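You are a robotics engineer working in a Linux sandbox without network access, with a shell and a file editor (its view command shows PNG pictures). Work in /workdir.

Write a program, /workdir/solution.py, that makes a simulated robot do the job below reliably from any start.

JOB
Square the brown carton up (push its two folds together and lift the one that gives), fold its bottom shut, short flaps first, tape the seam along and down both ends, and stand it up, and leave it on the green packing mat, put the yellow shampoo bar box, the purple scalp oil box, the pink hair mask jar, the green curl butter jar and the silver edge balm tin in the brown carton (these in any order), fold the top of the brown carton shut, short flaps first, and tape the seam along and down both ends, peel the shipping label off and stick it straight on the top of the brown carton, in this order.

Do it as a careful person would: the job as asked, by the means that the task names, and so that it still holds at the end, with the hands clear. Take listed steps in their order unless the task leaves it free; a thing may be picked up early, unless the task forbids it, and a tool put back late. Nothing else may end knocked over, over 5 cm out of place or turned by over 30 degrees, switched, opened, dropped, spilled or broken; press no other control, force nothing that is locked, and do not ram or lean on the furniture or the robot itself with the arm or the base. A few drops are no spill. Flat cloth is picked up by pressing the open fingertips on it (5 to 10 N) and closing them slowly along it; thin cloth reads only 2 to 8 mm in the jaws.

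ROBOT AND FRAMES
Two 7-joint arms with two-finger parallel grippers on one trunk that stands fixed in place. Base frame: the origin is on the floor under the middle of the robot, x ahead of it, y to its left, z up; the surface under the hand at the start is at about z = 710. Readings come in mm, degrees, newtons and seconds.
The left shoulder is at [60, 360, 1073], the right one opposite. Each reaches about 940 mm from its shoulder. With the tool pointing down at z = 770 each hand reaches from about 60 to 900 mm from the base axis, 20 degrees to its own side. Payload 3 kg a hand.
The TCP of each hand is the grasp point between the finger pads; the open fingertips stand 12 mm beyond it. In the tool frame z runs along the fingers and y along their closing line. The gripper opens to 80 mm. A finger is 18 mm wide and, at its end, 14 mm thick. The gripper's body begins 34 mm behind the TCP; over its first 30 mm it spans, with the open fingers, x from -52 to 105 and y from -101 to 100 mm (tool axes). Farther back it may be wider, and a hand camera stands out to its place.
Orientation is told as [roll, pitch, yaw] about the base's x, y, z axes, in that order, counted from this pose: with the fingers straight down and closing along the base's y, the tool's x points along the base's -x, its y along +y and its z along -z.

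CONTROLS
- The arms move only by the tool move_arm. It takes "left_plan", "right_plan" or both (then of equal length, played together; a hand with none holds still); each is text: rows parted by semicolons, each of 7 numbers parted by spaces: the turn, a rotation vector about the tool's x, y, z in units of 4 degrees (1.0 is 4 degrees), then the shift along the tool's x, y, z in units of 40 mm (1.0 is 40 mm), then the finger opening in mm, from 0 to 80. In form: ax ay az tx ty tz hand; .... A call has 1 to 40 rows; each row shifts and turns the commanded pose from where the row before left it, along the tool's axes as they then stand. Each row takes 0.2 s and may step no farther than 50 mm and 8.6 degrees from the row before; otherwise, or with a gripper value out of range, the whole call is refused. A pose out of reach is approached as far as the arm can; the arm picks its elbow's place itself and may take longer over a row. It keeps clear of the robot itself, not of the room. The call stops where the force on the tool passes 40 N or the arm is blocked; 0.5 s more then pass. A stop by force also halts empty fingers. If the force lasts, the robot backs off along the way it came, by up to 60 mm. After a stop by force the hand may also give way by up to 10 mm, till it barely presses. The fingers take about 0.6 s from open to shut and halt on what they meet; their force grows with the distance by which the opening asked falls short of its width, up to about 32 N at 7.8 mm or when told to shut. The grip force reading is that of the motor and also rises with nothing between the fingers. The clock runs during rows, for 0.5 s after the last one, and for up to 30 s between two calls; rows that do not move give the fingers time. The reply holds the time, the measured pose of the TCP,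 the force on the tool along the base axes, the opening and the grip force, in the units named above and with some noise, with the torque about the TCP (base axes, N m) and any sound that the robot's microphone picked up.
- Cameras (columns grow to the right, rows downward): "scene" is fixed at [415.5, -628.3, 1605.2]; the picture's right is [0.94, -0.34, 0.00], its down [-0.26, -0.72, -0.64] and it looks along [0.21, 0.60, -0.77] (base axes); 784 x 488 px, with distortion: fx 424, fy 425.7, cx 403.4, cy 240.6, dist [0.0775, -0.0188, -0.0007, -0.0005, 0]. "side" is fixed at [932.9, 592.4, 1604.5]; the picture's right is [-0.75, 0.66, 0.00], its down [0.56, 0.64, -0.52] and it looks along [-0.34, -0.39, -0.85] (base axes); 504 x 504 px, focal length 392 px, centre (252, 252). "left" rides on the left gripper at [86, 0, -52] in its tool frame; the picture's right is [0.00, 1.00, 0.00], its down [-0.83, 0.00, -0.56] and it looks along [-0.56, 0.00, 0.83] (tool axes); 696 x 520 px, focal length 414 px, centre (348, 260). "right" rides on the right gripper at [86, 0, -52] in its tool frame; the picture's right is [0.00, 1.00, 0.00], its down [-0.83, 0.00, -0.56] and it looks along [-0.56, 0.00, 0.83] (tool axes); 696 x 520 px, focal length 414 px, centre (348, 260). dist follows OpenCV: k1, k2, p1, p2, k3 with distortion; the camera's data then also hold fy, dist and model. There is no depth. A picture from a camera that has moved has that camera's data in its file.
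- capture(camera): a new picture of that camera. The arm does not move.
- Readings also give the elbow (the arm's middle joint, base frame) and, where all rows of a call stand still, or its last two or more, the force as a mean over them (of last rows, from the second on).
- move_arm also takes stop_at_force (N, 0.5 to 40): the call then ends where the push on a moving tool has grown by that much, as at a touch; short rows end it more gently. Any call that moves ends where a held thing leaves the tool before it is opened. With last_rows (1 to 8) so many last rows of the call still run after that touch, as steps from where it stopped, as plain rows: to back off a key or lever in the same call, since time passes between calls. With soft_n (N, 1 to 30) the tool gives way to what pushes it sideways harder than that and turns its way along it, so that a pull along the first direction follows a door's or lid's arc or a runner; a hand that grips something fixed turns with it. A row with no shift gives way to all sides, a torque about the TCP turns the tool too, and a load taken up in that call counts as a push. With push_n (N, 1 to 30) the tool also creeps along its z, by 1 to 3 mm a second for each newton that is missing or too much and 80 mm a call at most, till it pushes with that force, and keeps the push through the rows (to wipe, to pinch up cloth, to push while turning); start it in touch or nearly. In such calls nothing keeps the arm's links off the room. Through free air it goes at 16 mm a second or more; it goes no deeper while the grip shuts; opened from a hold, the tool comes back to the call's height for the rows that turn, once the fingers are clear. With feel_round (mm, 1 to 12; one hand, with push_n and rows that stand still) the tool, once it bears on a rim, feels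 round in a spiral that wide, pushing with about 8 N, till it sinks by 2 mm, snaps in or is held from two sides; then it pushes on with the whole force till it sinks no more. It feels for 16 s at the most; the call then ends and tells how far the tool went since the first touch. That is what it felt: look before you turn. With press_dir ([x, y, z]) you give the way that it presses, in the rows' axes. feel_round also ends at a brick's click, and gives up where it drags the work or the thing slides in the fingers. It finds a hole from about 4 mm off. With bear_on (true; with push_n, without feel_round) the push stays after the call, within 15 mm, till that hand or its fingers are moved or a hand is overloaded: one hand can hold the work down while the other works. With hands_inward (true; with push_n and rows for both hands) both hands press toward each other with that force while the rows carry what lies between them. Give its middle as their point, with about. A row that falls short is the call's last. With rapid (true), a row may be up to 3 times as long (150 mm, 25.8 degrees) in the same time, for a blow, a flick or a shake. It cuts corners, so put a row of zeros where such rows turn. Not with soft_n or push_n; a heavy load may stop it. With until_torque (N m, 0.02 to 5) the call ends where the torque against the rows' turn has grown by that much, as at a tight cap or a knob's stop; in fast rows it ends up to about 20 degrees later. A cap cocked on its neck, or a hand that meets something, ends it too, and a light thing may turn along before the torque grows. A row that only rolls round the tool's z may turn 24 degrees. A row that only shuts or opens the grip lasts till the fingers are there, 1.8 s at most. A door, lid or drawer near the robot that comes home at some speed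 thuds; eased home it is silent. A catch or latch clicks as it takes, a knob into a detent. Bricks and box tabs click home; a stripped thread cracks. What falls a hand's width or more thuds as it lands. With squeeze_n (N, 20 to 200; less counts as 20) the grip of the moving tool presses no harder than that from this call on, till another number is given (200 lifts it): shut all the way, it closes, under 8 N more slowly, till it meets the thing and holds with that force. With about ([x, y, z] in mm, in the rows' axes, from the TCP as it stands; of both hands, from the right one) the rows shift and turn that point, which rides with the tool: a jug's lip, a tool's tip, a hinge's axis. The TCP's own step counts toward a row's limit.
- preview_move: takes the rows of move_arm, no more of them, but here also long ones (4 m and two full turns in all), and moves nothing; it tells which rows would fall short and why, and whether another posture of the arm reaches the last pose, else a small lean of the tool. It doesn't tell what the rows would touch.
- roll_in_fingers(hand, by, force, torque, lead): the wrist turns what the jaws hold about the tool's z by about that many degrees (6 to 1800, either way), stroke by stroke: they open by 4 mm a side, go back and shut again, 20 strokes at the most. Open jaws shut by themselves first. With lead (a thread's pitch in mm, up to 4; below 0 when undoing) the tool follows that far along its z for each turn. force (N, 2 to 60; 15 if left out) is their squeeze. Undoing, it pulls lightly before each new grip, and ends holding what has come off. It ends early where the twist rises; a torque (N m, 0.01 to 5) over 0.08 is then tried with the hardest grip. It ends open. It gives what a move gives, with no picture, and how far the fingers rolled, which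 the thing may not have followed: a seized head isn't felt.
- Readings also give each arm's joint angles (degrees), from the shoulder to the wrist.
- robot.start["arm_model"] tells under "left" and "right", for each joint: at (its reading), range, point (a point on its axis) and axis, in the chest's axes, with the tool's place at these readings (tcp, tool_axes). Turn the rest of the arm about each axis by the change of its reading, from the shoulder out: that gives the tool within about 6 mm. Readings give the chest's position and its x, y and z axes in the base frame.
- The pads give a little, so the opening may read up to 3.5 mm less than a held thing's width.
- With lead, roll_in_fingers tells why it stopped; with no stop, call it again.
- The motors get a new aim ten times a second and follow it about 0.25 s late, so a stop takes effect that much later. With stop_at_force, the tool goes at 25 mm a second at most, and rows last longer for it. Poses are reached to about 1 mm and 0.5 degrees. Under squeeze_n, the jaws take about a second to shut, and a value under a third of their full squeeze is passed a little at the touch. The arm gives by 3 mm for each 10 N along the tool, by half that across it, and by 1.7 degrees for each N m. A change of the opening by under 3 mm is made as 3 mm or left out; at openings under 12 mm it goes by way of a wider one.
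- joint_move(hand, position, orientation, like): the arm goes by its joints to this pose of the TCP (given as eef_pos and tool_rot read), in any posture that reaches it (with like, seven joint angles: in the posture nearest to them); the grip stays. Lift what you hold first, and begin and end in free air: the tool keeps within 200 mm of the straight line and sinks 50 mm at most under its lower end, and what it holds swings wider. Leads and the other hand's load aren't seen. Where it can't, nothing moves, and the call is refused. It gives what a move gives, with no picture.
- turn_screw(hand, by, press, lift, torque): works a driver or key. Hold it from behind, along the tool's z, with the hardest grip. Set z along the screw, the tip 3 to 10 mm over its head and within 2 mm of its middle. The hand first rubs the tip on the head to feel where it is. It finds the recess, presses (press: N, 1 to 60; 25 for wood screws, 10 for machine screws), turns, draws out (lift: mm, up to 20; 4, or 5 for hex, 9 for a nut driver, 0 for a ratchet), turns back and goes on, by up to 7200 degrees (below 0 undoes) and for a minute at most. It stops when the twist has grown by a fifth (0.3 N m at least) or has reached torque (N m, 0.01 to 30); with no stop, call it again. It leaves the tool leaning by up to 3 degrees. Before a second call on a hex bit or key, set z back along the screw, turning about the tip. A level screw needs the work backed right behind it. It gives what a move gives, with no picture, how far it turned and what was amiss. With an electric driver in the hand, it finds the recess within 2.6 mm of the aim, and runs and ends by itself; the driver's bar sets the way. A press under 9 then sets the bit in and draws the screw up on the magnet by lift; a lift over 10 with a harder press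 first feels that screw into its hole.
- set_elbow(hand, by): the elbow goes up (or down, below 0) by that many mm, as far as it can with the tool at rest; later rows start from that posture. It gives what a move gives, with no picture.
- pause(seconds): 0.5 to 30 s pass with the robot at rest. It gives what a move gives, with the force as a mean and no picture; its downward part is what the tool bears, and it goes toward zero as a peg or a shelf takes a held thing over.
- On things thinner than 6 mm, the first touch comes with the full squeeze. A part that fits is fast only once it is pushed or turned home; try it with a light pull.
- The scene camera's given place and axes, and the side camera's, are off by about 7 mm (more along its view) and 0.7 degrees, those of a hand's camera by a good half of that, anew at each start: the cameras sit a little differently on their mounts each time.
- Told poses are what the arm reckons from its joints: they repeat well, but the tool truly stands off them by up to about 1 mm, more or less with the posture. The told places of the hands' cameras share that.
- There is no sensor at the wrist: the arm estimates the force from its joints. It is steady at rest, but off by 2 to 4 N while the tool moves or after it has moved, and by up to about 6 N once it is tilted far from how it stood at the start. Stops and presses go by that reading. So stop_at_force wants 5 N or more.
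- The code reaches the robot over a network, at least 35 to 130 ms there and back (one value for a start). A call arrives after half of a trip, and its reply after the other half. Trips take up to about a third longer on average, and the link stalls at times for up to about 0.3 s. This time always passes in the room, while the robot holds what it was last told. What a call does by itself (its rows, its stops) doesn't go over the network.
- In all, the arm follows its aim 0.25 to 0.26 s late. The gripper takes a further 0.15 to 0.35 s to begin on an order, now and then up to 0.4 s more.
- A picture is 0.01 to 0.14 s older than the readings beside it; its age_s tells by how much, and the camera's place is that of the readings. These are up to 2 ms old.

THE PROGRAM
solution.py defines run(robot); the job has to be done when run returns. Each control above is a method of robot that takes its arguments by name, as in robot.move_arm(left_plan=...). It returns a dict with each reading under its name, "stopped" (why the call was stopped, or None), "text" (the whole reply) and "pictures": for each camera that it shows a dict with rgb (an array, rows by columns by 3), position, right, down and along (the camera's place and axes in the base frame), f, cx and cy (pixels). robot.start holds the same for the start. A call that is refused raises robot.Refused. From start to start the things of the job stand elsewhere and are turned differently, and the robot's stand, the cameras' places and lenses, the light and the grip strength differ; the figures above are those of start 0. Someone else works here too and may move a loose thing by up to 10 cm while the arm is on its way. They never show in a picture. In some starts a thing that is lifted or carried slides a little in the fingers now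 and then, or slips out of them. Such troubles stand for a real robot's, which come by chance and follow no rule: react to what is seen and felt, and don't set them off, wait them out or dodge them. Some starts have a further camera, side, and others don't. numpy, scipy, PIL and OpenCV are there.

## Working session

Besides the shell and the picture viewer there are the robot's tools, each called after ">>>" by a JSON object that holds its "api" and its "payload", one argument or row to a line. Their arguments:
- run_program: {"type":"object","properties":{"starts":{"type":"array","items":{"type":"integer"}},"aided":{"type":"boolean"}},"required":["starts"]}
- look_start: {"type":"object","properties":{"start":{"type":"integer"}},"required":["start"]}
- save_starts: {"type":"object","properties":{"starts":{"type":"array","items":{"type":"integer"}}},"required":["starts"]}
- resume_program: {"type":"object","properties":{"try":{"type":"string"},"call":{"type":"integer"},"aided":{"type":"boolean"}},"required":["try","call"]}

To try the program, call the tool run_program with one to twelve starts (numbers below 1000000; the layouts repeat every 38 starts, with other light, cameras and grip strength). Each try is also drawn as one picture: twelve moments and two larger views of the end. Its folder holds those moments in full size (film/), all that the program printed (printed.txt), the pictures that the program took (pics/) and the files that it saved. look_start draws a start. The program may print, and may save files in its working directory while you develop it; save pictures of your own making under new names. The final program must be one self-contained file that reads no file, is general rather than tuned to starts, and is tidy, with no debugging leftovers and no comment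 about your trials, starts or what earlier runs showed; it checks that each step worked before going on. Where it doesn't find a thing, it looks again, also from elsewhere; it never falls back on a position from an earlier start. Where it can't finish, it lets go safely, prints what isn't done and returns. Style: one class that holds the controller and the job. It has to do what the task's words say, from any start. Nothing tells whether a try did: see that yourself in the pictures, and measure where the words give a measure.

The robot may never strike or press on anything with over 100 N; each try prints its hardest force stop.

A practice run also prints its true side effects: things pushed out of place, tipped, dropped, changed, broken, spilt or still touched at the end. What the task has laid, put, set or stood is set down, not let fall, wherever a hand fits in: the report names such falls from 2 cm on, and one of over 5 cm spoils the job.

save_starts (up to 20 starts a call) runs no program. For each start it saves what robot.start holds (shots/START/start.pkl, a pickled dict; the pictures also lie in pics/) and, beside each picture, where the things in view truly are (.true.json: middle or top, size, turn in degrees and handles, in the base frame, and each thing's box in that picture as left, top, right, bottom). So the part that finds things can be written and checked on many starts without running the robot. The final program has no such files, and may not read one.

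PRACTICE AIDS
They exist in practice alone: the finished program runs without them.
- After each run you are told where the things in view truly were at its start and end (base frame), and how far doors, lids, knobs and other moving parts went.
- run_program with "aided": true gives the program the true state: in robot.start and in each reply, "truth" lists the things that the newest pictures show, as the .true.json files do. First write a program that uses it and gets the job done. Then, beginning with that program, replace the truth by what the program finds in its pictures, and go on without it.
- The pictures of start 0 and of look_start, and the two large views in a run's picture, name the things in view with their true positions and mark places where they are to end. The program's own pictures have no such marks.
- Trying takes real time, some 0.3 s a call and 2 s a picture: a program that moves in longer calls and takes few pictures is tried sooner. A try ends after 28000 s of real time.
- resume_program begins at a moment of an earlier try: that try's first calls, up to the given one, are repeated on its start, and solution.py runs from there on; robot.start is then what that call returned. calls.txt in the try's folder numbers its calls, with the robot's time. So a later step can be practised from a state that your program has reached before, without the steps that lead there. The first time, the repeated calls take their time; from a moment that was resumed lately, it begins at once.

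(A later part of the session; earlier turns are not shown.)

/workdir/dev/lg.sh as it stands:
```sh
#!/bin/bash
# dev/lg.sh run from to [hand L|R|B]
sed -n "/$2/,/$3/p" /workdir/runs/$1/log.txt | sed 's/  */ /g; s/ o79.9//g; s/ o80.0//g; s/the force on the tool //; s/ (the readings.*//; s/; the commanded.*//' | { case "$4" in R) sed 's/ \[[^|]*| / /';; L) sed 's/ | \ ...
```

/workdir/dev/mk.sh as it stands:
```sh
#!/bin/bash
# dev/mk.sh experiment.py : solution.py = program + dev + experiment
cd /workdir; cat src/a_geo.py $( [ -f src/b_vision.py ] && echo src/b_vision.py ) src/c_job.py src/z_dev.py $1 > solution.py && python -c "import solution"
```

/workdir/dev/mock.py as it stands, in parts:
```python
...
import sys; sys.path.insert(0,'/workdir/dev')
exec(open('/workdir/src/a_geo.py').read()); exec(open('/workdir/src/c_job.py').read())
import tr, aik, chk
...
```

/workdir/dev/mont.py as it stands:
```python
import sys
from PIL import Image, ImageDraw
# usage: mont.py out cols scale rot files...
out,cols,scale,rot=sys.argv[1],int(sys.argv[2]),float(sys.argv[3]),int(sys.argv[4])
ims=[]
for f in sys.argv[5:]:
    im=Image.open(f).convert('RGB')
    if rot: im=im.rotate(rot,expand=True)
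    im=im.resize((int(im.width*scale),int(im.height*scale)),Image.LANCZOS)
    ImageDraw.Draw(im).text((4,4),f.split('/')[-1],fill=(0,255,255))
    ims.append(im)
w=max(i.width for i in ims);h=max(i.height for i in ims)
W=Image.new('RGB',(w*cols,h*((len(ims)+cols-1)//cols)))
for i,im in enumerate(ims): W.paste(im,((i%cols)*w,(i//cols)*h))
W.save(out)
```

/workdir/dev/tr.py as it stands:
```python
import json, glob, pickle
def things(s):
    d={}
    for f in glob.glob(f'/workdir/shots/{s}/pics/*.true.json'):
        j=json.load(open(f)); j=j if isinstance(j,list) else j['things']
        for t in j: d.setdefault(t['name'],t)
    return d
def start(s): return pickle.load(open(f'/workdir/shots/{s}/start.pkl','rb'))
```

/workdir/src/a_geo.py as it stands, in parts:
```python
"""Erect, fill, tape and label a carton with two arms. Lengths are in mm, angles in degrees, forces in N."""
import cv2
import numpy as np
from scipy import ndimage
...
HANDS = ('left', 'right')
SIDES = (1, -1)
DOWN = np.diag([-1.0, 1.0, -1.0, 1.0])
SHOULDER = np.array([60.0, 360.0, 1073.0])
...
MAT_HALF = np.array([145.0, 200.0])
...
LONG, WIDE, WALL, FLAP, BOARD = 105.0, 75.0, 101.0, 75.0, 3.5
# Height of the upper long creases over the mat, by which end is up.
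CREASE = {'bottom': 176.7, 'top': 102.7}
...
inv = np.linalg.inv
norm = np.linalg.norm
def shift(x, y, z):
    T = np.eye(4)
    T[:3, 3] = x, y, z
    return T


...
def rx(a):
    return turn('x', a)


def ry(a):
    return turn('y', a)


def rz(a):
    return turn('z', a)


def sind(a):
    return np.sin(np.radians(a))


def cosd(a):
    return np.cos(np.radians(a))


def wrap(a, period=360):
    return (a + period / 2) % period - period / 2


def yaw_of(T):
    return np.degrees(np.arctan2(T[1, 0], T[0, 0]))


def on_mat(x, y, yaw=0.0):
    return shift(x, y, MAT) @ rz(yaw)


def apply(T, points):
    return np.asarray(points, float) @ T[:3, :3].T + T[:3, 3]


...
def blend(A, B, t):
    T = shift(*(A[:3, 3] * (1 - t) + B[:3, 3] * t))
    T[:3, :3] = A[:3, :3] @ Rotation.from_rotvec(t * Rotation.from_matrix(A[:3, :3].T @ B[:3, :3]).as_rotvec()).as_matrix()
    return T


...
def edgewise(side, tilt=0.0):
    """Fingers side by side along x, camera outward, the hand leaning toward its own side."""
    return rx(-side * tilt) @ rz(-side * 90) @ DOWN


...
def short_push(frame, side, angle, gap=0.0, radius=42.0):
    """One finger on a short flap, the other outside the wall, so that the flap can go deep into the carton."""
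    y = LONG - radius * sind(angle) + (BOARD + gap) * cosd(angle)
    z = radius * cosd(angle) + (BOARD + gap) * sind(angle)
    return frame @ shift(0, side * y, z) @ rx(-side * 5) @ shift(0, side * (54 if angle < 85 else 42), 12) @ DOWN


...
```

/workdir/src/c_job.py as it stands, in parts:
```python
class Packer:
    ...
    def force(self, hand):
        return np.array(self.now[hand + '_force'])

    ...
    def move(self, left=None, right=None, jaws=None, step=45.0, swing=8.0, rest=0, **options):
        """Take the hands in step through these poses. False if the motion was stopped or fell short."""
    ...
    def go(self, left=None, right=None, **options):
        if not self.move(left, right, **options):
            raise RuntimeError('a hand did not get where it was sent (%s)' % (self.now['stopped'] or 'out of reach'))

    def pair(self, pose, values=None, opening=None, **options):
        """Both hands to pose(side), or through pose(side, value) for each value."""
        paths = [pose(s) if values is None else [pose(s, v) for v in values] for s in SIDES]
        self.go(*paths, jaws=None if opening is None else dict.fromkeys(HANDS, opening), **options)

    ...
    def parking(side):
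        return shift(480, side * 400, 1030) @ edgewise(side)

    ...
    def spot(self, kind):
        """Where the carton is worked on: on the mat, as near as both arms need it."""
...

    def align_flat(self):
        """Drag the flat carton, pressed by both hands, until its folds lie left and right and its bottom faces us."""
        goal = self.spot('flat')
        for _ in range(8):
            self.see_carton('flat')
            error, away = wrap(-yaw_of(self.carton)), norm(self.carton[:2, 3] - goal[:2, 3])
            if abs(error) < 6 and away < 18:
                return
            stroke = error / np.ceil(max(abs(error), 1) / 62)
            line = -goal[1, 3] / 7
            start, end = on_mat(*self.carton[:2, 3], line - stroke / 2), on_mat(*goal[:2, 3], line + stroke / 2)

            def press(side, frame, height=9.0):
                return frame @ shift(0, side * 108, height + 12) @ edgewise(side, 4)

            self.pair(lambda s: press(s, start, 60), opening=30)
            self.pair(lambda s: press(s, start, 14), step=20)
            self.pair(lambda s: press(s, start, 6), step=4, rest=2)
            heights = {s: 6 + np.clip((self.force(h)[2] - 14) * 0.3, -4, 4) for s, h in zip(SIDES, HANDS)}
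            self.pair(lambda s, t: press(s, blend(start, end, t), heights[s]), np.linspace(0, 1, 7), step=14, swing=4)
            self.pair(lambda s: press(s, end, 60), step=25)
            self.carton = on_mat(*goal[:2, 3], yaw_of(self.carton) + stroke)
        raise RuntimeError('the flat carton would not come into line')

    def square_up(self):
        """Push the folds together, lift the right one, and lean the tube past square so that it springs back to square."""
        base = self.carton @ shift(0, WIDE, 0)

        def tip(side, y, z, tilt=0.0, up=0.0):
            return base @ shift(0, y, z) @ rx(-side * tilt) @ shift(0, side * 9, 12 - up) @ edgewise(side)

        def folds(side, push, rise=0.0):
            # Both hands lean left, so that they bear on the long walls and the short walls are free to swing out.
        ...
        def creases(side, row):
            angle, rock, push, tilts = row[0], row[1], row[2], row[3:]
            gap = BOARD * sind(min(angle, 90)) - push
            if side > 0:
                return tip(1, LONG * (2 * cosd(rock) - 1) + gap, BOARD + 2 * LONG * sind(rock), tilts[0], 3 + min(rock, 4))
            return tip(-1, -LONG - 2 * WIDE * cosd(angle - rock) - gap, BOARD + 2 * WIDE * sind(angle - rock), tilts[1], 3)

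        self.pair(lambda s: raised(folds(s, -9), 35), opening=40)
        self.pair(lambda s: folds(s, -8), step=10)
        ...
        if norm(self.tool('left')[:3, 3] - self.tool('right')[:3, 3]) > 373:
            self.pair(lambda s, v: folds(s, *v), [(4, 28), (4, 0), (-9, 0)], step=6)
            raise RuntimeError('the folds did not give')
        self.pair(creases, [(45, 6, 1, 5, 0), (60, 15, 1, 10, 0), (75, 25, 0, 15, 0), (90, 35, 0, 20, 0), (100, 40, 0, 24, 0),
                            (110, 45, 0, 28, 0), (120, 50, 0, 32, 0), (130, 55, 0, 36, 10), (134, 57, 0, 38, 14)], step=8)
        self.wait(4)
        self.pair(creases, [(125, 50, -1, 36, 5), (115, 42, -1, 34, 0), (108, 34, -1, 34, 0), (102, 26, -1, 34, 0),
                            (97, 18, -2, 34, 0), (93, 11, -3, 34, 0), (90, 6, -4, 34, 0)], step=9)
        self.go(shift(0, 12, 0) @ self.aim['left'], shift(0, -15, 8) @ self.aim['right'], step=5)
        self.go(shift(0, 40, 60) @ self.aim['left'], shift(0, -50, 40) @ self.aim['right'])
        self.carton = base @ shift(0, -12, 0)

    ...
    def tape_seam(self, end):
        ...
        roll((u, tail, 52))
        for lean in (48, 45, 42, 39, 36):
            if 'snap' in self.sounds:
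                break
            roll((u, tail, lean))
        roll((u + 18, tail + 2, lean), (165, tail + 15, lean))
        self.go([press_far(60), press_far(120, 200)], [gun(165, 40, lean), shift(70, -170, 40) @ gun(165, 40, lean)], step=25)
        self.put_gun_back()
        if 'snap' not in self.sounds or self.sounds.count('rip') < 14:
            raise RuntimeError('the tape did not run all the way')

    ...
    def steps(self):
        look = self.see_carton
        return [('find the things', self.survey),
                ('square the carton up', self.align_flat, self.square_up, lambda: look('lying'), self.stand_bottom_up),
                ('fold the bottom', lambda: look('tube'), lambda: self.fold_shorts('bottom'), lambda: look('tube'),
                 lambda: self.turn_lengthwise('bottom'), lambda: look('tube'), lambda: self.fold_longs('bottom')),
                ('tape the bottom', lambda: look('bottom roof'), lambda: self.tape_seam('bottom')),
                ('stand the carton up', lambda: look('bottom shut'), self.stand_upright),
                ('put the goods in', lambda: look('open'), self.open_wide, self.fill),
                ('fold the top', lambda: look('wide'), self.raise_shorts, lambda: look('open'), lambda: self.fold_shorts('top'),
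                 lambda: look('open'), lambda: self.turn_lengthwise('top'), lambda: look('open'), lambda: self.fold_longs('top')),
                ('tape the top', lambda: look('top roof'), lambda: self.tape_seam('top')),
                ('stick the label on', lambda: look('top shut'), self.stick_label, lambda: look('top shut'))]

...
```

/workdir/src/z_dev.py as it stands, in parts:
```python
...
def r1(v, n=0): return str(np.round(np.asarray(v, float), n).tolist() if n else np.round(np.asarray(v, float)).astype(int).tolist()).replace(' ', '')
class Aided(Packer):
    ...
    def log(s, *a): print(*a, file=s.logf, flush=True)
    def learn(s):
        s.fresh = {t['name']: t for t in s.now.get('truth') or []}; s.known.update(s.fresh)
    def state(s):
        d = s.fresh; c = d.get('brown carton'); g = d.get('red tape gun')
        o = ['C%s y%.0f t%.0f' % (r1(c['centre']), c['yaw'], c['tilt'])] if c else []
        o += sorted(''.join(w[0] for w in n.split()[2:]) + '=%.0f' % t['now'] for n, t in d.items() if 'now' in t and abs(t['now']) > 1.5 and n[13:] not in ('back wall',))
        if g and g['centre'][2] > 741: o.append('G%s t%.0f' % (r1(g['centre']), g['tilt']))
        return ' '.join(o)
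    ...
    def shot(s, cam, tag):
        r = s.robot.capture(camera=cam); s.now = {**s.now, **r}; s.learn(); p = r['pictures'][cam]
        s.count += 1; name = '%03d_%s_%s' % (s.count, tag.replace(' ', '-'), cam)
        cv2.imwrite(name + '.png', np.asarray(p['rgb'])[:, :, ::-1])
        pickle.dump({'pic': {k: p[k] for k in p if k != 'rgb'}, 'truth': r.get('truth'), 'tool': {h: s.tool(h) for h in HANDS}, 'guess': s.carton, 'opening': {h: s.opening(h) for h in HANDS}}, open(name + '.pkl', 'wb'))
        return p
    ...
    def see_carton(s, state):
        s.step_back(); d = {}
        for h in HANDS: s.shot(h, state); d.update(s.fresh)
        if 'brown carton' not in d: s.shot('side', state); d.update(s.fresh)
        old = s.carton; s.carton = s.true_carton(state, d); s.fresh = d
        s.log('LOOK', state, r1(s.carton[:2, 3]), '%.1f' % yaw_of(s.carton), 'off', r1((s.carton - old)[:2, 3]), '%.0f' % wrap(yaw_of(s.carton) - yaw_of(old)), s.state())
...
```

View /workdir/v/a.png

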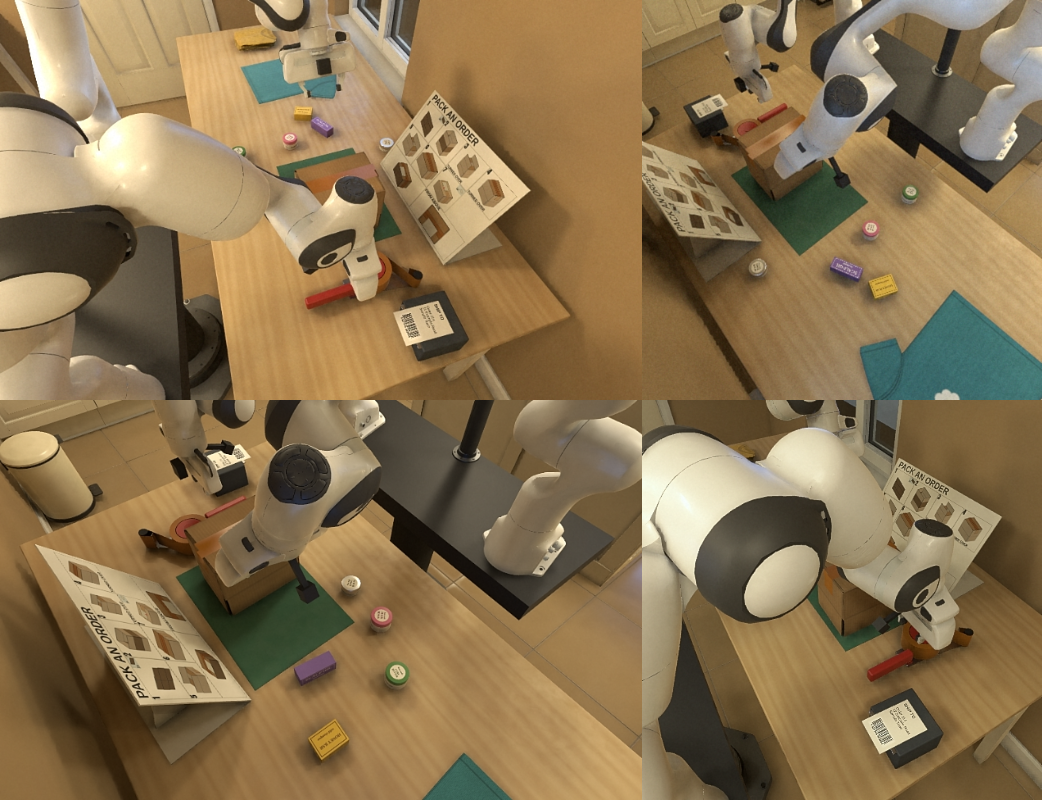

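```bash
cd /workdir && python - <<'E'
p='src/c_job.py'; s=open(p).read()
a=s.index("    def align_flat(self):"); b=s.index("    def square_up(self):")
s=s[:a]+'''    def plan_drag(self, end):
        """Where the two hands press on the flat carton: over the mat if they can, and within easy reach."""
        carry = end @ inv(self.carton)
        stroke = yaw_of(carry)
        tips = np.array([(x, y, 0) for x in (-28, 28) for y in (-100, 100)])
        best, most = None, -np.inf
        for x, y, skew in itertools.product(range(-60, 61, 15), range(-120, 121, 15), (0, -15, 15, -30, 30)):
            start = on_mat(*apply(self.carton, [x, y, 0])[:2], skew - stroke / 2)
            if np.any(np.abs(apply(inv(self.carton) @ start, tips)[:, :2]) > FLAT_HALF - 6):
                continue
            on = (MAT_HALF - np.abs(apply(start, tips)[:, :2] - self.mat)).min()
            reach = [norm(apply(T, [0, side * 92, 0])[:2] - SHOULDER[:2] * [1, side]) for T in (start, carry @ start) for side in SIDES]
            score = min(on, 5) - 0.05 * np.hypot(x, y) - 0.15 * abs(skew) - max(max(reach) - 745, 0) - max(400 - min(reach), 0)
            if score > most:
                best, most = start, score
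        return best, carry @ best

    def align_flat(self):
        """Drag the flat carton, pressed by both hands, until its folds lie left and right and its bottom faces us."""
        def press(side, frame, height):
            return frame @ shift(0, side * 92, height + 12) @ edgewise(side, 4)

        goal = self.spot('flat')
        for _ in range(8):
            self.see_carton('flat')
            error, away = wrap(-yaw_of(self.carton)), norm(self.carton[:2, 3] - goal[:2, 3])
            if abs(error) < 6 and away < 18:
                return
            target = goal @ rz(error / np.ceil(max(abs(error), 1) / 62) - error)
            start, end = self.plan_drag(target)
            self.pair(lambda s: press(s, start, 60), opening=30)
            self.pair(lambda s: press(s, start, 16), step=20)
            self.pair(lambda s: press(s, start, 7), step=4, rest=2)
            heights = {s: 7 + np.clip((self.force(h)[2] - 14) * 0.3, -4, 4) for s, h in zip(SIDES, HANDS)}
            self.pair(lambda s, t: press(s, blend(start, end, t), heights[s]), np.linspace(0, 1, 7), step=12, swing=4)
            self.pair(lambda s: press(s, end, 60), step=25)
            self.carton = target
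        raise RuntimeError('the flat carton would not come into line')

'''+s[b:]
s=s.replace("""            gap = BOARD * sind(min(angle, 90)) - push
            if side > 0:
                return tip(1, LONG * (2 * cosd(rock) - 1) + gap, BOARD + 2 * LONG * sind(rock), tilts[0], 3 + min(rock, 4))
            return tip(-1, -LONG - 2 * WIDE * cosd(angle - rock) - gap, BOARD + 2 * WIDE * sind(angle - rock), tilts[1], 3)
""","""            gap = BOARD * sind(min(angle, 90)) - push
            foot = -LONG - (80 if push < 0 else np.interp(angle, [32, 130], [0, 80]))
            if side > 0:
                return tip(1, foot + 2 * LONG * cosd(rock) + gap, BOARD + 2 * LONG * sind(rock), tilts[0], 3 + min(rock, 4))
            return tip(-1, foot - 2 * WIDE * cosd(angle - rock) - gap, BOARD + 2 * WIDE * sind(angle - rock), tilts[1], 3)
""")
s=s.replace("self.go(shift(0, 12, 0) @ self.aim['left'], shift(0, -15, 8)","self.go(shift(0, 8, 4) @ self.aim['left'], shift(0, -15, 8)")
s=s.replace("self.go(shift(0, 40, 60) @ self.aim['left'], shift(0, -50, 40)","self.go(shift(0, 20, 80) @ self.aim['left'], shift(0, -50, 40)")
s=s.replace("self.carton = base @ shift(0, -12, 0)","self.carton = base @ shift(0, -95, 0)")
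s=s.replace("self.sounds.count('rip') < 14","self.sounds.count('rip') < 11")
open(p,'w').write(s)
p='src/a_geo.py'; s=open(p).read()
s=s.replace("import cv2\n","import itertools\n\nimport cv2\n")
s=s.replace("# Height of the upper long","FLAT_HALF = np.array([WALL / 2 + FLAP, LONG + WIDE])\n# Height of the upper long")
s=s.replace("return frame @ shift(0, side * y, z) @ rx(-side * 5)","return frame @ shift(22, side * y, z) @ rx(-side * 5)")
open(p,'w').write(s)
p='src/z_dev.py'; s=open(p).read()
s=s.replace("""        s.fresh = {t['name']: t for t in s.now.get('truth') or []}; s.known.update(s.fresh)
""","""        s.fresh = {t['name']: t for t in s.now.get('truth') or []}
        for n, t in s.fresh.items():
            if n in s.known and 'carton' not in n and 'gun' not in n and 'centre' in t and t['centre'][2] < 740 and norm(np.subtract(t['centre'], s.known[n]['centre'])) > 3:
                s.log('MOVED', n, r1(s.known[n]['centre']), r1(t['centre']), t.get('tilt'))
        s.known.update(s.fresh)
""")
open(p,'w').write(s)
E
cat > dev/f2.py <<'E'
def eye(pos, at, side):
    z = np.subtract(at, pos); z = z / norm(z); y = np.cross(z, [0, 0, 1.0]) * -1; y /= norm(y); x = np.cross(y, z)
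    C = np.eye(4); C[:3, :3] = np.c_[x, y, z]; C[:3, 3] = pos
    return C @ inv(shift(86, 0, -52) @ ry(-34.2))
def run(robot):
    s = Aided(robot); s.mat = np.array([660, 55.]); s.carton = on_mat(643, -28)
    s.see_carton('bottom shut')
    s.go(right=shift(400, -200, 1030) @ DOWN); s.move(right=shift(410, -28, 900) @ ry(-20) @ DOWN); s.shot('right', 'near')
    s.go(right=[shift(400, -200, 1030) @ DOWN, s.parking(-1)])
    s.move([shift(740, 200, 1000) @ rz(-120) @ DOWN, shift(800, 110, 930) @ rz(-130) @ DOWN]); s.shot('left', 'far')
E
dev/mk.sh dev/f2.py; python dev/mock.py 19 1 6 | grep -v "^LR fold"
```

```text
t 616.8
r tape_seam:400 JUMP 19(0) 6(0)
r stick_label:577 JUMP 1(0)
r stick_label:585 JUMP 1(0)
```

>>> {"api": "resume_program", "payload": {
  "try": "059_start0",
  "call": 106,
  "aided": true
}}

```text
start 0: the program ran to its end; ended at 228 s after 10 calls; force stops 0; side effects: none; picture: runs/060_start0/film.png
truly, at the start (base frame, mm): brown carton middle [675.0, 123.0, 714.0], turned -85.0 degrees; green packing mat top [660.0, 55.0, 712.0], turned -90.0 degrees; yellow shampoo bar box middle [687.0, 489.0, 725.0], turned -23.0 degrees; brown carton inside top [631.0, 119.0, 790.0], turned -85.0 degrees; purple scalp oil box middle [729.0, 384.0, 727.0], turned -65.0 degrees; pink hair mask jar middle [592.0, 341.0, 731.0], turned 34.0 degrees; green curl butter jar middle [403.0, 332.0, 731.0], turned 111.0 degrees; silver edge balm tin middle [920.0, 211.0, 724.0], turned 70.0 degrees; shipping label middle [706.0, -417.0, 785.0], turned -95.0 degrees; brown carton back bottom flap middle [600.0, -34.0, 723.0], turned to 0.0 degrees (shut 90.0, open 0.0); brown carton right bottom flap middle [607.0, -64.0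, 716.0], turned to -0.0 degrees (shut 90.0, open 0.0); brown carton back wall middle [689.0, -26.0, 723.0], turned to 178.0 degrees (shut 90.0, open 0.0); brown carton front bottom flap middle [586.0, 115.0, 714.0], turned to 0.0 degrees (shut 90.0, open 0.0); brown carton right wall middle [692.0, -56.0, 716.0], turned to 2.0 degrees (shut 90.0, open 0.0); brown carton left bottom flap middle [588.0, 146.0, 720.0], turned to 0.0 degrees (shut 90.0, open 0.0); red tape gun middle [620.0, -250.0, 739.0], turned 0.0 degrees
truly, at the end (base frame, mm): brown carton middle [641.0, -105.0, 838.0], turned 1.0 degrees; green packing mat top [660.0, 55.0, 712.0], turned -90.0 degrees; yellow shampoo bar box middle [687.0, 489.0, 725.0], turned -23.0 degrees; brown carton inside top [640.0, -28.0, 883.0], turned 1.0 degrees; purple scalp oil box middle [729.0, 384.0, 727.0], turned -65.0 degrees; pink hair mask jar middle [592.0, 341.0, 731.0], turned 34.0 degrees; green curl butter jar middle [403.0, 332.0, 731.0], turned 111.0 degrees; silver edge balm tin middle [920.0, 211.0, 724.0], turned 70.0 degrees; shipping label middle [706.0, -417.0, 785.0], turned -95.0 degrees; brown carton right bottom flap middle [712.0, -26.0, 885.0], turned to 90.3 degrees (shut 90.0, open 0.0); brown carton right wall middle [750.0, -27.0, 838.0], turned to 87.4 degrees (shut 90.0, open 0.0); brown carton back bottom flap middle [646.0, 10.0, 889.0], turned to 90.3 degrees (shut 90.0, open 0.0); brown carton back wall middle [645.0, 48.0, 838.0], turned to 92.6 degrees (shut 90.0, open 0.0); brown carton right top flap middle [750.0, -27.0, 754.0], turned to -0.0 degrees (shut 90.0, open 0.0); brown carton front bottom flap middle [640.0, -67.0, 889.0], turned to 90.3 degrees (shut 90.0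, open 0.0); brown carton back top flap middle [645.0, 47.0, 750.0], turned to 1.8 degrees (shut 90.0, open 0.0)
truly, parts that move: brown carton back bottom flap turns from 90 (shut) to 0 (open) degrees: 0 at the start, -2.3 to 90.3 on the way, 90.3 at the end; brown carton right bottom flap turns from 90 (shut) to 0 (open) degrees: -0 at the start, -0 to 151.6 on the way, 90.3 at the end; brown carton back wall turns from 90 (shut) to 0 (open) degrees: 178 at the start, 45 to 178 on the way, 92.6 at the end; brown carton front bottom flap turns from 90 (shut) to 0 (open) degrees: 0 at the start, -1.2 to 90.3 on the way, 90.3 at the end; brown carton right wall turns from 90 (shut) to 0 (open) degrees: 2 at the start, 2 to 135 on the way, 87.4 at the end; brown carton left bottom flap turns from 90 (shut) to 0 (open) degrees: 0 at the start, 0 to 154.6 on the way, 91 at the end; brown carton left wall turns from 90 (shut) to 0 (open) degrees: 2 at the start, 2 to 135 on the way, 87.4 at the end; brown carton left top flap turns from 90 (shut) to 0 (open) degrees: 0 at the start, 0 to 0 on the way, 0 at the end
```

```bash
cd /workdir && python dev/mont.py v/a.png 2 0.9 0 runs/060_start0/00*.png
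```

```text
(no output)
```

View /workdir/v/a.png

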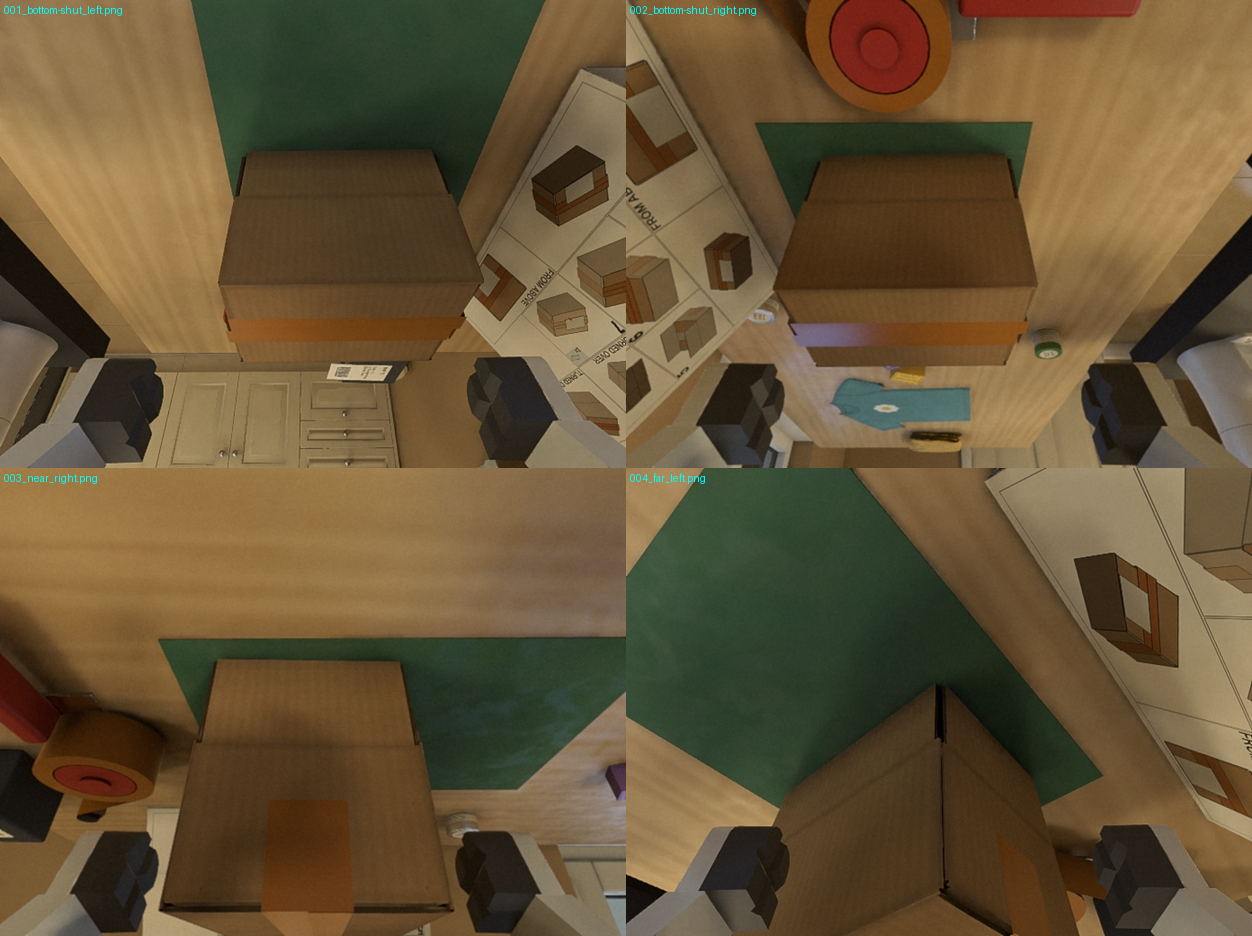

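```bash
cd /workdir && sed -i "s/self.sounds.count('rip') < 11/self.sounds.count('rip') < 9/" src/c_job.py && dev/mk.sh
```

```text
(no output)
```

>>> {"api": "run_program", "payload": {
  "starts": [0,1,19,28],
  "aided": true
}}

```text
start 0: the program ran to its end; ended at 567 s after 295 calls; force stops 1, the hardest at 40 N; side effects: pk carton back top is still touched; pk carton front top is still touched; pk gun is still touched; picture: runs/061_start0/film.png
truly, at the start (base frame, mm): brown carton middle [675.0, 123.0, 714.0], turned -85.0 degrees; green packing mat top [660.0, 55.0, 712.0], turned -90.0 degrees; yellow shampoo bar box middle [687.0, 489.0, 725.0], turned -23.0 degrees; brown carton inside top [631.0, 119.0, 790.0], turned -85.0 degrees; purple scalp oil box middle [729.0, 384.0, 727.0], turned -65.0 degrees; pink hair mask jar middle [592.0, 341.0, 731.0], turned 34.0 degrees; green curl butter jar middle [403.0, 332.0, 731.0], turned 111.0 degrees; silver edge balm tin middle [920.0, 211.0, 724.0], turned 70.0 degrees; shipping label middle [706.0, -417.0, 785.0], turned -95.0 degrees; brown carton back bottom flap middle [600.0, -34.0, 723.0], turned to 0.0 degrees (shut 90.0, open 0.0); brown carton right bottom flap middle [607.0, -64.0, 716.0], turned to -0.0 degrees (shut 90.0, open 0.0); brown carton back wall middle [689.0, -26.0, 723.0], turned to 178.0 degrees (shut 90.0, open 0.0); brown carton front bottom flap middle [586.0, 115.0, 714.0], turned to 0.0 degrees (shut 90.0, open 0.0); brown carton right wall middle [692.0, -56.0, 716.0], turned to 2.0 degrees (shut 90.0, open 0.0); brown carton left bottom flap middle [588.0, 146.0, 720.0], turned to 0.0 degrees (shut 90.0, open 0.0); red tape gun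 middle [620.0, -250.0, 739.0], turned 0.0 degrees
truly, at the end (base frame, mm): brown carton middle [645.0, -94.0, 764.0], turned -179.0 degrees; green packing mat top [660.0, 55.0, 712.0], turned -90.0 degrees; shipping label middle [706.0, -417.0, 785.0], turned -95.0 degrees; brown carton right top flap middle [571.0, -18.0, 811.0], turned to 89.6 degrees (shut 90.0, open 0.0); red tape gun middle [620.0, -250.0, 928.0], turned 0.0 degrees; brown carton right wall middle [533.0, -20.0, 764.0], turned to 87.4 degrees (shut 90.0, open 0.0); brown carton back top flap middle [636.0, 21.0, 817.0], turned to 87.8 degrees (shut 90.0, open 0.0); brown carton front top flap middle [644.0, -56.0, 817.0], turned to 87.5 degrees (shut 90.0, open 0.0); brown carton back wall middle [635.0, 59.0, 764.0], turned to 92.6 degrees (shut 90.0, open 0.0); brown carton left top flap middle [709.0, -18.0, 811.0], turned to 89.6 degrees (shut 90.0, open 0.0); brown carton left wall middle [747.0, -15.0, 764.0], turned to 87.4 degrees (shut 90.0, open 0.0); label feeder middle [731.0, -419.0, 747.0], turned -95.0 degrees; carton leaflet middle [959.0, -68.0, 843.0], turned -90.0 degrees
truly, parts that move: brown carton back bottom flap turns from 90 (shut) to 0 (open) degrees: 0 at the start, -2.3 to 90.3 on the way, 90 at the end; brown carton right bottom flap turns from 90 (shut) to 0 (open) degrees: -0 at the start, -0 to 151.1 on the way, 89.7 at the end; brown carton back wall turns from 90 (shut) to 0 (open) degrees: 178 at the start, 45 to 178 on the way, 92.6 at the end; brown carton front bottom flap turns from 90 (shut) to 0 (open) degrees: 0 at the start, -1.3 to 90.3 on the way, 90 at the end; brown carton right wall turns from 90 (shut) to 0 (open) degrees: 2 at the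 start, 2 to 135 on the way, 87.4 at the end; brown carton left bottom flap turns from 90 (shut) to 0 (open) degrees: 0 at the start, 0 to 154.7 on the way, 89.7 at the end; brown carton left wall turns from 90 (shut) to 0 (open) degrees: 2 at the start, 2 to 135 on the way, 87.4 at the end; brown carton left top flap turns from 90 (shut) to 0 (open) degrees: 0 at the start, -143.2 to 105.2 on the way, 89.6 at the end
FAILED a hand did not get where it was sent (stopped in row 8 (left hand): the force on the tool passed its limit at 40 N (the readings are from after the stop); the commanded pose is now the measured one) [('tape_seam', 544), ('go', 249)]

start 1: the program ran to its end; ended at 191 s after 98 calls; force stops 0; side effects: pk carton back bottom is still touched; pk carton front bottom is still touched; pk gun is still touched; picture: runs/061_start1/film.png
truly, at the start (base frame, mm): brown carton middle [697.0, 243.0, 714.0], turned -147.0 degrees; green packing mat top [760.0, 155.0, 712.0], turned -90.0 degrees; yellow shampoo bar box middle [585.0, 519.0, 725.0], turned 135.0 degrees; brown carton inside top [673.0, 281.0, 790.0], turned -147.0 degrees; purple scalp oil box middle [792.0, 544.0, 727.0], turned -161.0 degrees; pink hair mask jar middle [881.0, 450.0, 731.0], turned 81.0 degrees; green curl butter jar middle [654.0, 613.0, 731.0], turned 45.0 degrees; silver edge balm tin middle [782.0, 408.0, 724.0], turned 80.0 degrees; shipping label middle [651.0, -298.0, 785.0], turned -99.0 degrees; brown carton right top flap middle [592.0, 74.0, 716.0], turned to -0.0 degrees (shut 90.0, open 0.0); brown carton back top flap middle [620.0, 87.0, 723.0], turned to 0.0 degrees (shut 90.0, open 0.0); brown carton back wall middle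 [571.0, 162.0, 723.0], turned to 178.0 degrees (shut 90.0, open 0.0); brown carton front bottom flap middle [649.0, 318.0, 714.0], turned to 0.0 degrees (shut 90.0, open 0.0); brown carton left bottom flap middle [676.0, 331.0, 720.0], turned to 0.0 degrees (shut 90.0, open 0.0); brown carton back bottom flap middle [523.0, 236.0, 723.0], turned to 0.0 degrees (shut 90.0, open 0.0); brown carton right bottom flap middle [500.0, 216.0, 716.0], turned to -0.0 degrees (shut 90.0, open 0.0)
truly, at the end (base frame, mm): brown carton middle [662.0, 0.0, 838.0], turned -18.0 degrees; green packing mat top [760.0, 155.0, 712.0], turned -90.0 degrees; yellow shampoo bar box middle [585.0, 519.0, 725.0], turned 135.0 degrees; brown carton inside top [685.0, 73.0, 883.0], turned -18.0 degrees; purple scalp oil box middle [792.0, 544.0, 727.0], turned -161.0 degrees; pink hair mask jar middle [881.0, 450.0, 731.0], turned 81.0 degrees; green curl butter jar middle [654.0, 613.0, 731.0], turned 45.0 degrees; silver edge balm tin middle [782.0, 408.0, 724.0], turned 80.0 degrees; shipping label middle [651.0, -298.0, 785.0], turned -99.0 degrees; brown carton left bottom flap middle [623.0, 92.0, 885.0], turned to 90.7 degrees (shut 90.0, open 0.0); brown carton left wall middle [587.0, 105.0, 838.0], turned to 87.4 degrees (shut 90.0, open 0.0); red tape gun middle [829.0, 30.0, 1044.0], turned 70.0 degrees; brown carton front bottom flap middle [673.0, 36.0, 889.0], turned to 90.3 degrees (shut 90.0, open 0.0); brown carton back bottom flap middle [704.0, 108.0, 889.0], turned to 90.3 degrees (shut 90.0, open 0.0); brown carton back wall middle [716.0, 144.0, 838.0], turned to 92.6 degrees (shut 90.0, open 0.0); brown carton left top flap middle [587.0, 105.0, 753.0], turned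 to 0.0 degrees (shut 90.0, open 0.0)
truly, parts that move: brown carton right top flap turns from 90 (shut) to 0 (open) degrees: -0 at the start, -0 to -0 on the way, -0 at the end; brown carton back top flap turns from 90 (shut) to 0 (open) degrees: 0 at the start, 0 to 0.1 on the way, 0.1 at the end; brown carton back wall turns from 90 (shut) to 0 (open) degrees: 178 at the start, 45 to 178 on the way, 92.6 at the end; brown carton front bottom flap turns from 90 (shut) to 0 (open) degrees: 0 at the start, -1.2 to 90.3 on the way, 90.3 at the end; brown carton left bottom flap turns from 90 (shut) to 0 (open) degrees: 0 at the start, 0 to 154.1 on the way, 90.7 at the end; brown carton back bottom flap turns from 90 (shut) to 0 (open) degrees: 0 at the start, -2.5 to 90.3 on the way, 90.3 at the end; brown carton right bottom flap turns from 90 (shut) to 0 (open) degrees: -0 at the start, -0 to 148.5 on the way, 89.1 at the end; brown carton right wall turns from 90 (shut) to 0 (open) degrees: 2 at the start, 2 to 135 on the way, 87.4 at the end
FAILED a hand did not get where it was sent (out of reach) [('tape_seam', 554), ('roll', 519)]

start 19: the program ran to its end; ended at 476 s after 252 calls; force stops 1, the hardest at 40 N; side effects: pk label feed is still touched; picture: runs/061_start19/film.png
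truly, at the start (base frame, mm): brown carton middle [507.0, -6.0, 715.0], turned 167.0 degrees; green packing mat top [610.0, 5.0, 712.0], turned -90.0 degrees; yellow shampoo bar box middle [378.0, 316.0, 725.0], turned -56.0 degrees; brown carton inside top [515.0, 38.0, 792.0], turned 167.0 degrees; purple scalp oil box middle [740.0, 249.0, 727.0], turned -177.0 degrees; pink hair mask jar middle [724.0, 319.0, 731.0], turned -160.0 degrees; green curl butter jar middle [542.0, 348.0, 731.0], turned 83.0 degrees; silver edge balm tin middle [830.0, 312.0, 724.0], turned -94.0 degrees; shipping label middle [624.0, -432.0, 785.0], turned -89.0 degrees; brown carton left top flap middle [516.0, -95.0, 723.0], turned to 0.0 degrees (shut 90.0, open 0.0); brown carton front top flap middle [486.0, -92.0, 715.0], turned to 0.1 degrees (shut 90.0, open 0.0); brown carton left wall middle [536.0, -13.0, 723.0], turned to 2.0 degrees (shut 90.0, open 0.0); brown carton back bottom flap middle [381.0, 116.0, 720.0], turned to 0.0 degrees (shut 90.0, open 0.0); red tape gun middle [628.0, -290.0, 739.0], turned 0.0 degrees; brown carton right bottom flap middle [351.0, 119.0, 712.0], turned to -0.0 degrees (shut 90.0, open 0.0); brown carton front bottom flap middle [527.0, 81.0, 716.0], turned to 0.3 degrees (shut 90.0, open 0.0)
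truly, at the end (base frame, mm): brown carton middle [523.0, -57.0, 764.0], turned 88.0 degrees; yellow shampoo bar box middle [611.0, 13.0, 734.0], turned -1.0 degrees; purple scalp oil box middle [606.0, -113.0, 764.0], turned 178.0 degrees; pink hair mask jar middle [609.0, -58.0, 737.0], turned -102.0 degrees; green curl butter jar middle [607.0, 6.0, 770.0], turned 81.0 degrees; silver edge balm tin middle [606.0, -121.0, 733.0], turned -170.0 degrees; shipping label middle [624.0, -432.0, 785.0], turned -89.0 degrees; brown carton left top flap middle [597.0, -201.0, 816.0], turned to -82.1 degrees (shut 90.0, open 0.0); brown carton right top flap middle [602.0, 88.0, 817.0], turned to -81.8 degrees (shut 90.0, open 0.0); red tape gun middle [629.0, -294.0, 739.0], turned 0.0 degrees; brown carton left wall middle [596.0, -163.0, 764.0], turned to 87.4 degrees (shut 90.0, open 0.0); brown carton right wall middle [603.0, 50.0, 764.0], turned to 87.4 degrees (shut 90.0, open 0.0); brown carton left bottom flap middle [596.0, -125.0, 717.0], turned to 89.8 degrees (shut 90.0, open 0.0); brown carton right bottom flap middle [603.0, 12.0, 717.0], turned to 89.8 degrees (shut 90.0, open 0.0); label feeder middle [650.0, -431.0, 747.0], turned -89.0 degrees; brown carton front top flap middle [514.0, -57.0, 852.0], turned to -13.6 degrees (shut 90.0, open 0.0)
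truly, parts that move: brown carton left top flap turns from 90 (shut) to 0 (open) degrees: 0 at the start, -142.8 to 0.4 on the way, -82.1 at the end; brown carton front top flap turns from 90 (shut) to 0 (open) degrees: 0.1 at the start, -34.4 to 1.9 on the way, -13.6 at the end; brown carton left wall turns from 90 (shut) to 0 (open) degrees: 2 at the start, 2 to 135 on the way, 87.4 at the end; brown carton back bottom flap turns from 90 (shut) to 0 (open) degrees: 0 at the start, -2.4 to 90.3 on the way, 90 at the end; brown carton right bottom flap turns from 90 (shut) to 0 (open) degrees: -0 at the start, -0 to 154.4 on the way, 89.8 at the end; brown carton front bottom flap turns from 90 (shut) to 0 (open) degrees: 0.3 at the start, -1.3 to 90.4 on the way, 90.1 at the end; brown carton left bottom flap turns from 90 (shut) to 0 (open) degrees: 0 at the start, 0 to 156.5 on the way, 89.8 at the end; brown carton back wall turns from 90 (shut) to 0 (open) degrees: 178 at the start, 45 to 178 on the way, 92.6 at the end
FAILED a hand did not get where it was sent (stopped in row 7 (right hand): the force on the tool passed its limit at 40 N (the readings are from after the stop); the commanded pose is now the measured one) [('raise_shorts', 726), ('pair', 254), ('go', 249)]

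start 28: the program ran to its end; ended at 258 s after 129 calls; force stops 0; side effects: none; picture: runs/061_start28/film.png
truly, at the start (base frame, mm): brown carton middle [624.0, 121.0, 714.0], turned -99.0 degrees; green packing mat top [660.0, 55.0, 712.0], turned -90.0 degrees; yellow shampoo bar box middle [743.0, 443.0, 725.0], turned -3.0 degrees; brown carton inside top [580.0, 128.0, 790.0], turned -99.0 degrees; purple scalp oil box middle [681.0, 324.0, 727.0], turned 159.0 degrees; pink hair mask jar middle [469.0, 297.0, 731.0], turned 44.0 degrees; green curl butter jar middle [538.0, 427.0, 731.0], turned 76.0 degrees; silver edge balm tin middle [459.0, 169.0, 724.0], turned -141.0 degrees; shipping label middle [479.0, -404.0, 785.0], turned -94.0 degrees; brown carton right wall middle [595.0, -57.0, 716.0], turned to 2.0 degrees (shut 90.0, open 0.0); brown carton right bottom flap middle [511.0, -43.0, 716.0], turned to -0.0 degrees (shut 90.0, open 0.0); brown carton back wall middle [600.0, -27.0, 723.0], turned to 178.0 degrees (shut 90.0, open 0.0); brown carton back bottom flap middle [512.0, -12.0, 723.0], turned to 0.0 degrees (shut 90.0, open 0.0); brown carton right top flap middle [679.0, -70.0, 716.0], turned to -0.0 degrees (shut 90.0, open 0.0); brown carton back top flap middle [688.0, -41.0, 723.0], turned to 0.0 degrees (shut 90.0, open 0.0); red tape gun middle [669.0, -239.0, 739.0], turned 0.0 degrees
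truly, at the end (base frame, mm): brown carton middle [577.0, -12.0, 764.0], turned 98.0 degrees; green packing mat top [660.0, 55.0, 712.0], turned -90.0 degrees; yellow shampoo bar box middle [743.0, 443.0, 725.0], turned -3.0 degrees; purple scalp oil box middle [682.0, 374.0, 727.0], turned 155.0 degrees; pink hair mask jar middle [469.0, 297.0, 731.0], turned 44.0 degrees; green curl butter jar middle [538.0, 427.0, 731.0], turned 76.0 degrees; silver edge balm tin middle [459.0, 169.0, 724.0], turned -141.0 degrees; shipping label middle [479.0, -404.0, 785.0], turned -94.0 degrees; brown carton right top flap middle [638.0, 108.0, 849.0], turned to 0.0 degrees (shut 90.0, open 0.0); brown carton left top flap middle [668.0, -104.0, 849.0], turned to -0.0 degrees (shut 90.0, open 0.0); brown carton front top flap middle [577.0, -12.0, 853.0], turned to 0.3 degrees (shut 90.0, open 0.0); brown carton right wall middle [638.0, 108.0, 764.0], turned to 87.4 degrees (shut 90.0, open 0.0); brown carton back top flap middle [728.0, 15.0, 853.0], turned to 1.0 degrees (shut 90.0, open 0.0); brown carton left wall middle [668.0, -104.0, 764.0], turned to 87.4 degrees (shut 90.0, open 0.0); red tape gun middle [669.0, -238.0, 739.0], turned -1.0 degrees; brown carton right bottom flap middle [645.0, 70.0, 718.0], turned to 89.9 degrees (shut 90.0, open 0.0)
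truly, parts that move: brown carton right wall turns from 90 (shut) to 0 (open) degrees: 2 at the start, 2 to 135 on the way, 87.4 at the end; brown carton right bottom flap turns from 90 (shut) to 0 (open) degrees: -0 at the start, -0 to 152.5 on the way, 89.9 at the end; brown carton back wall turns from 90 (shut) to 0 (open) degrees: 178 at the start, 45 to 178 on the way, 92.6 at the end; brown carton back bottom flap turns from 90 (shut) to 0 (open) degrees: 0 at the start, -2.4 to 90.3 on the way, 90.2 at the end; brown carton right top flap turns from 90 (shut) to 0 (open) degrees: -0 at the start, -0 to -0 on the way, 0 at the end; brown carton back top flap turns from 90 (shut) to 0 (open) degrees: 0 at the start, 0 to 2.9 on the way, 1 at the end; brown carton left bottom flap turns from 90 (shut) to 0 (open) degrees: 0 at the start, 0 to 151.8 on the way, 89.9 at the end; brown carton front bottom flap turns from 90 (shut) to 0 (open) degrees: 0 at the start, -1.2 to 90.3 on the way, 90.2 at the end
FAILED a hand did not get where it was sent (out of reach) [('see_carton', 843), ('step_back', 289)]
```

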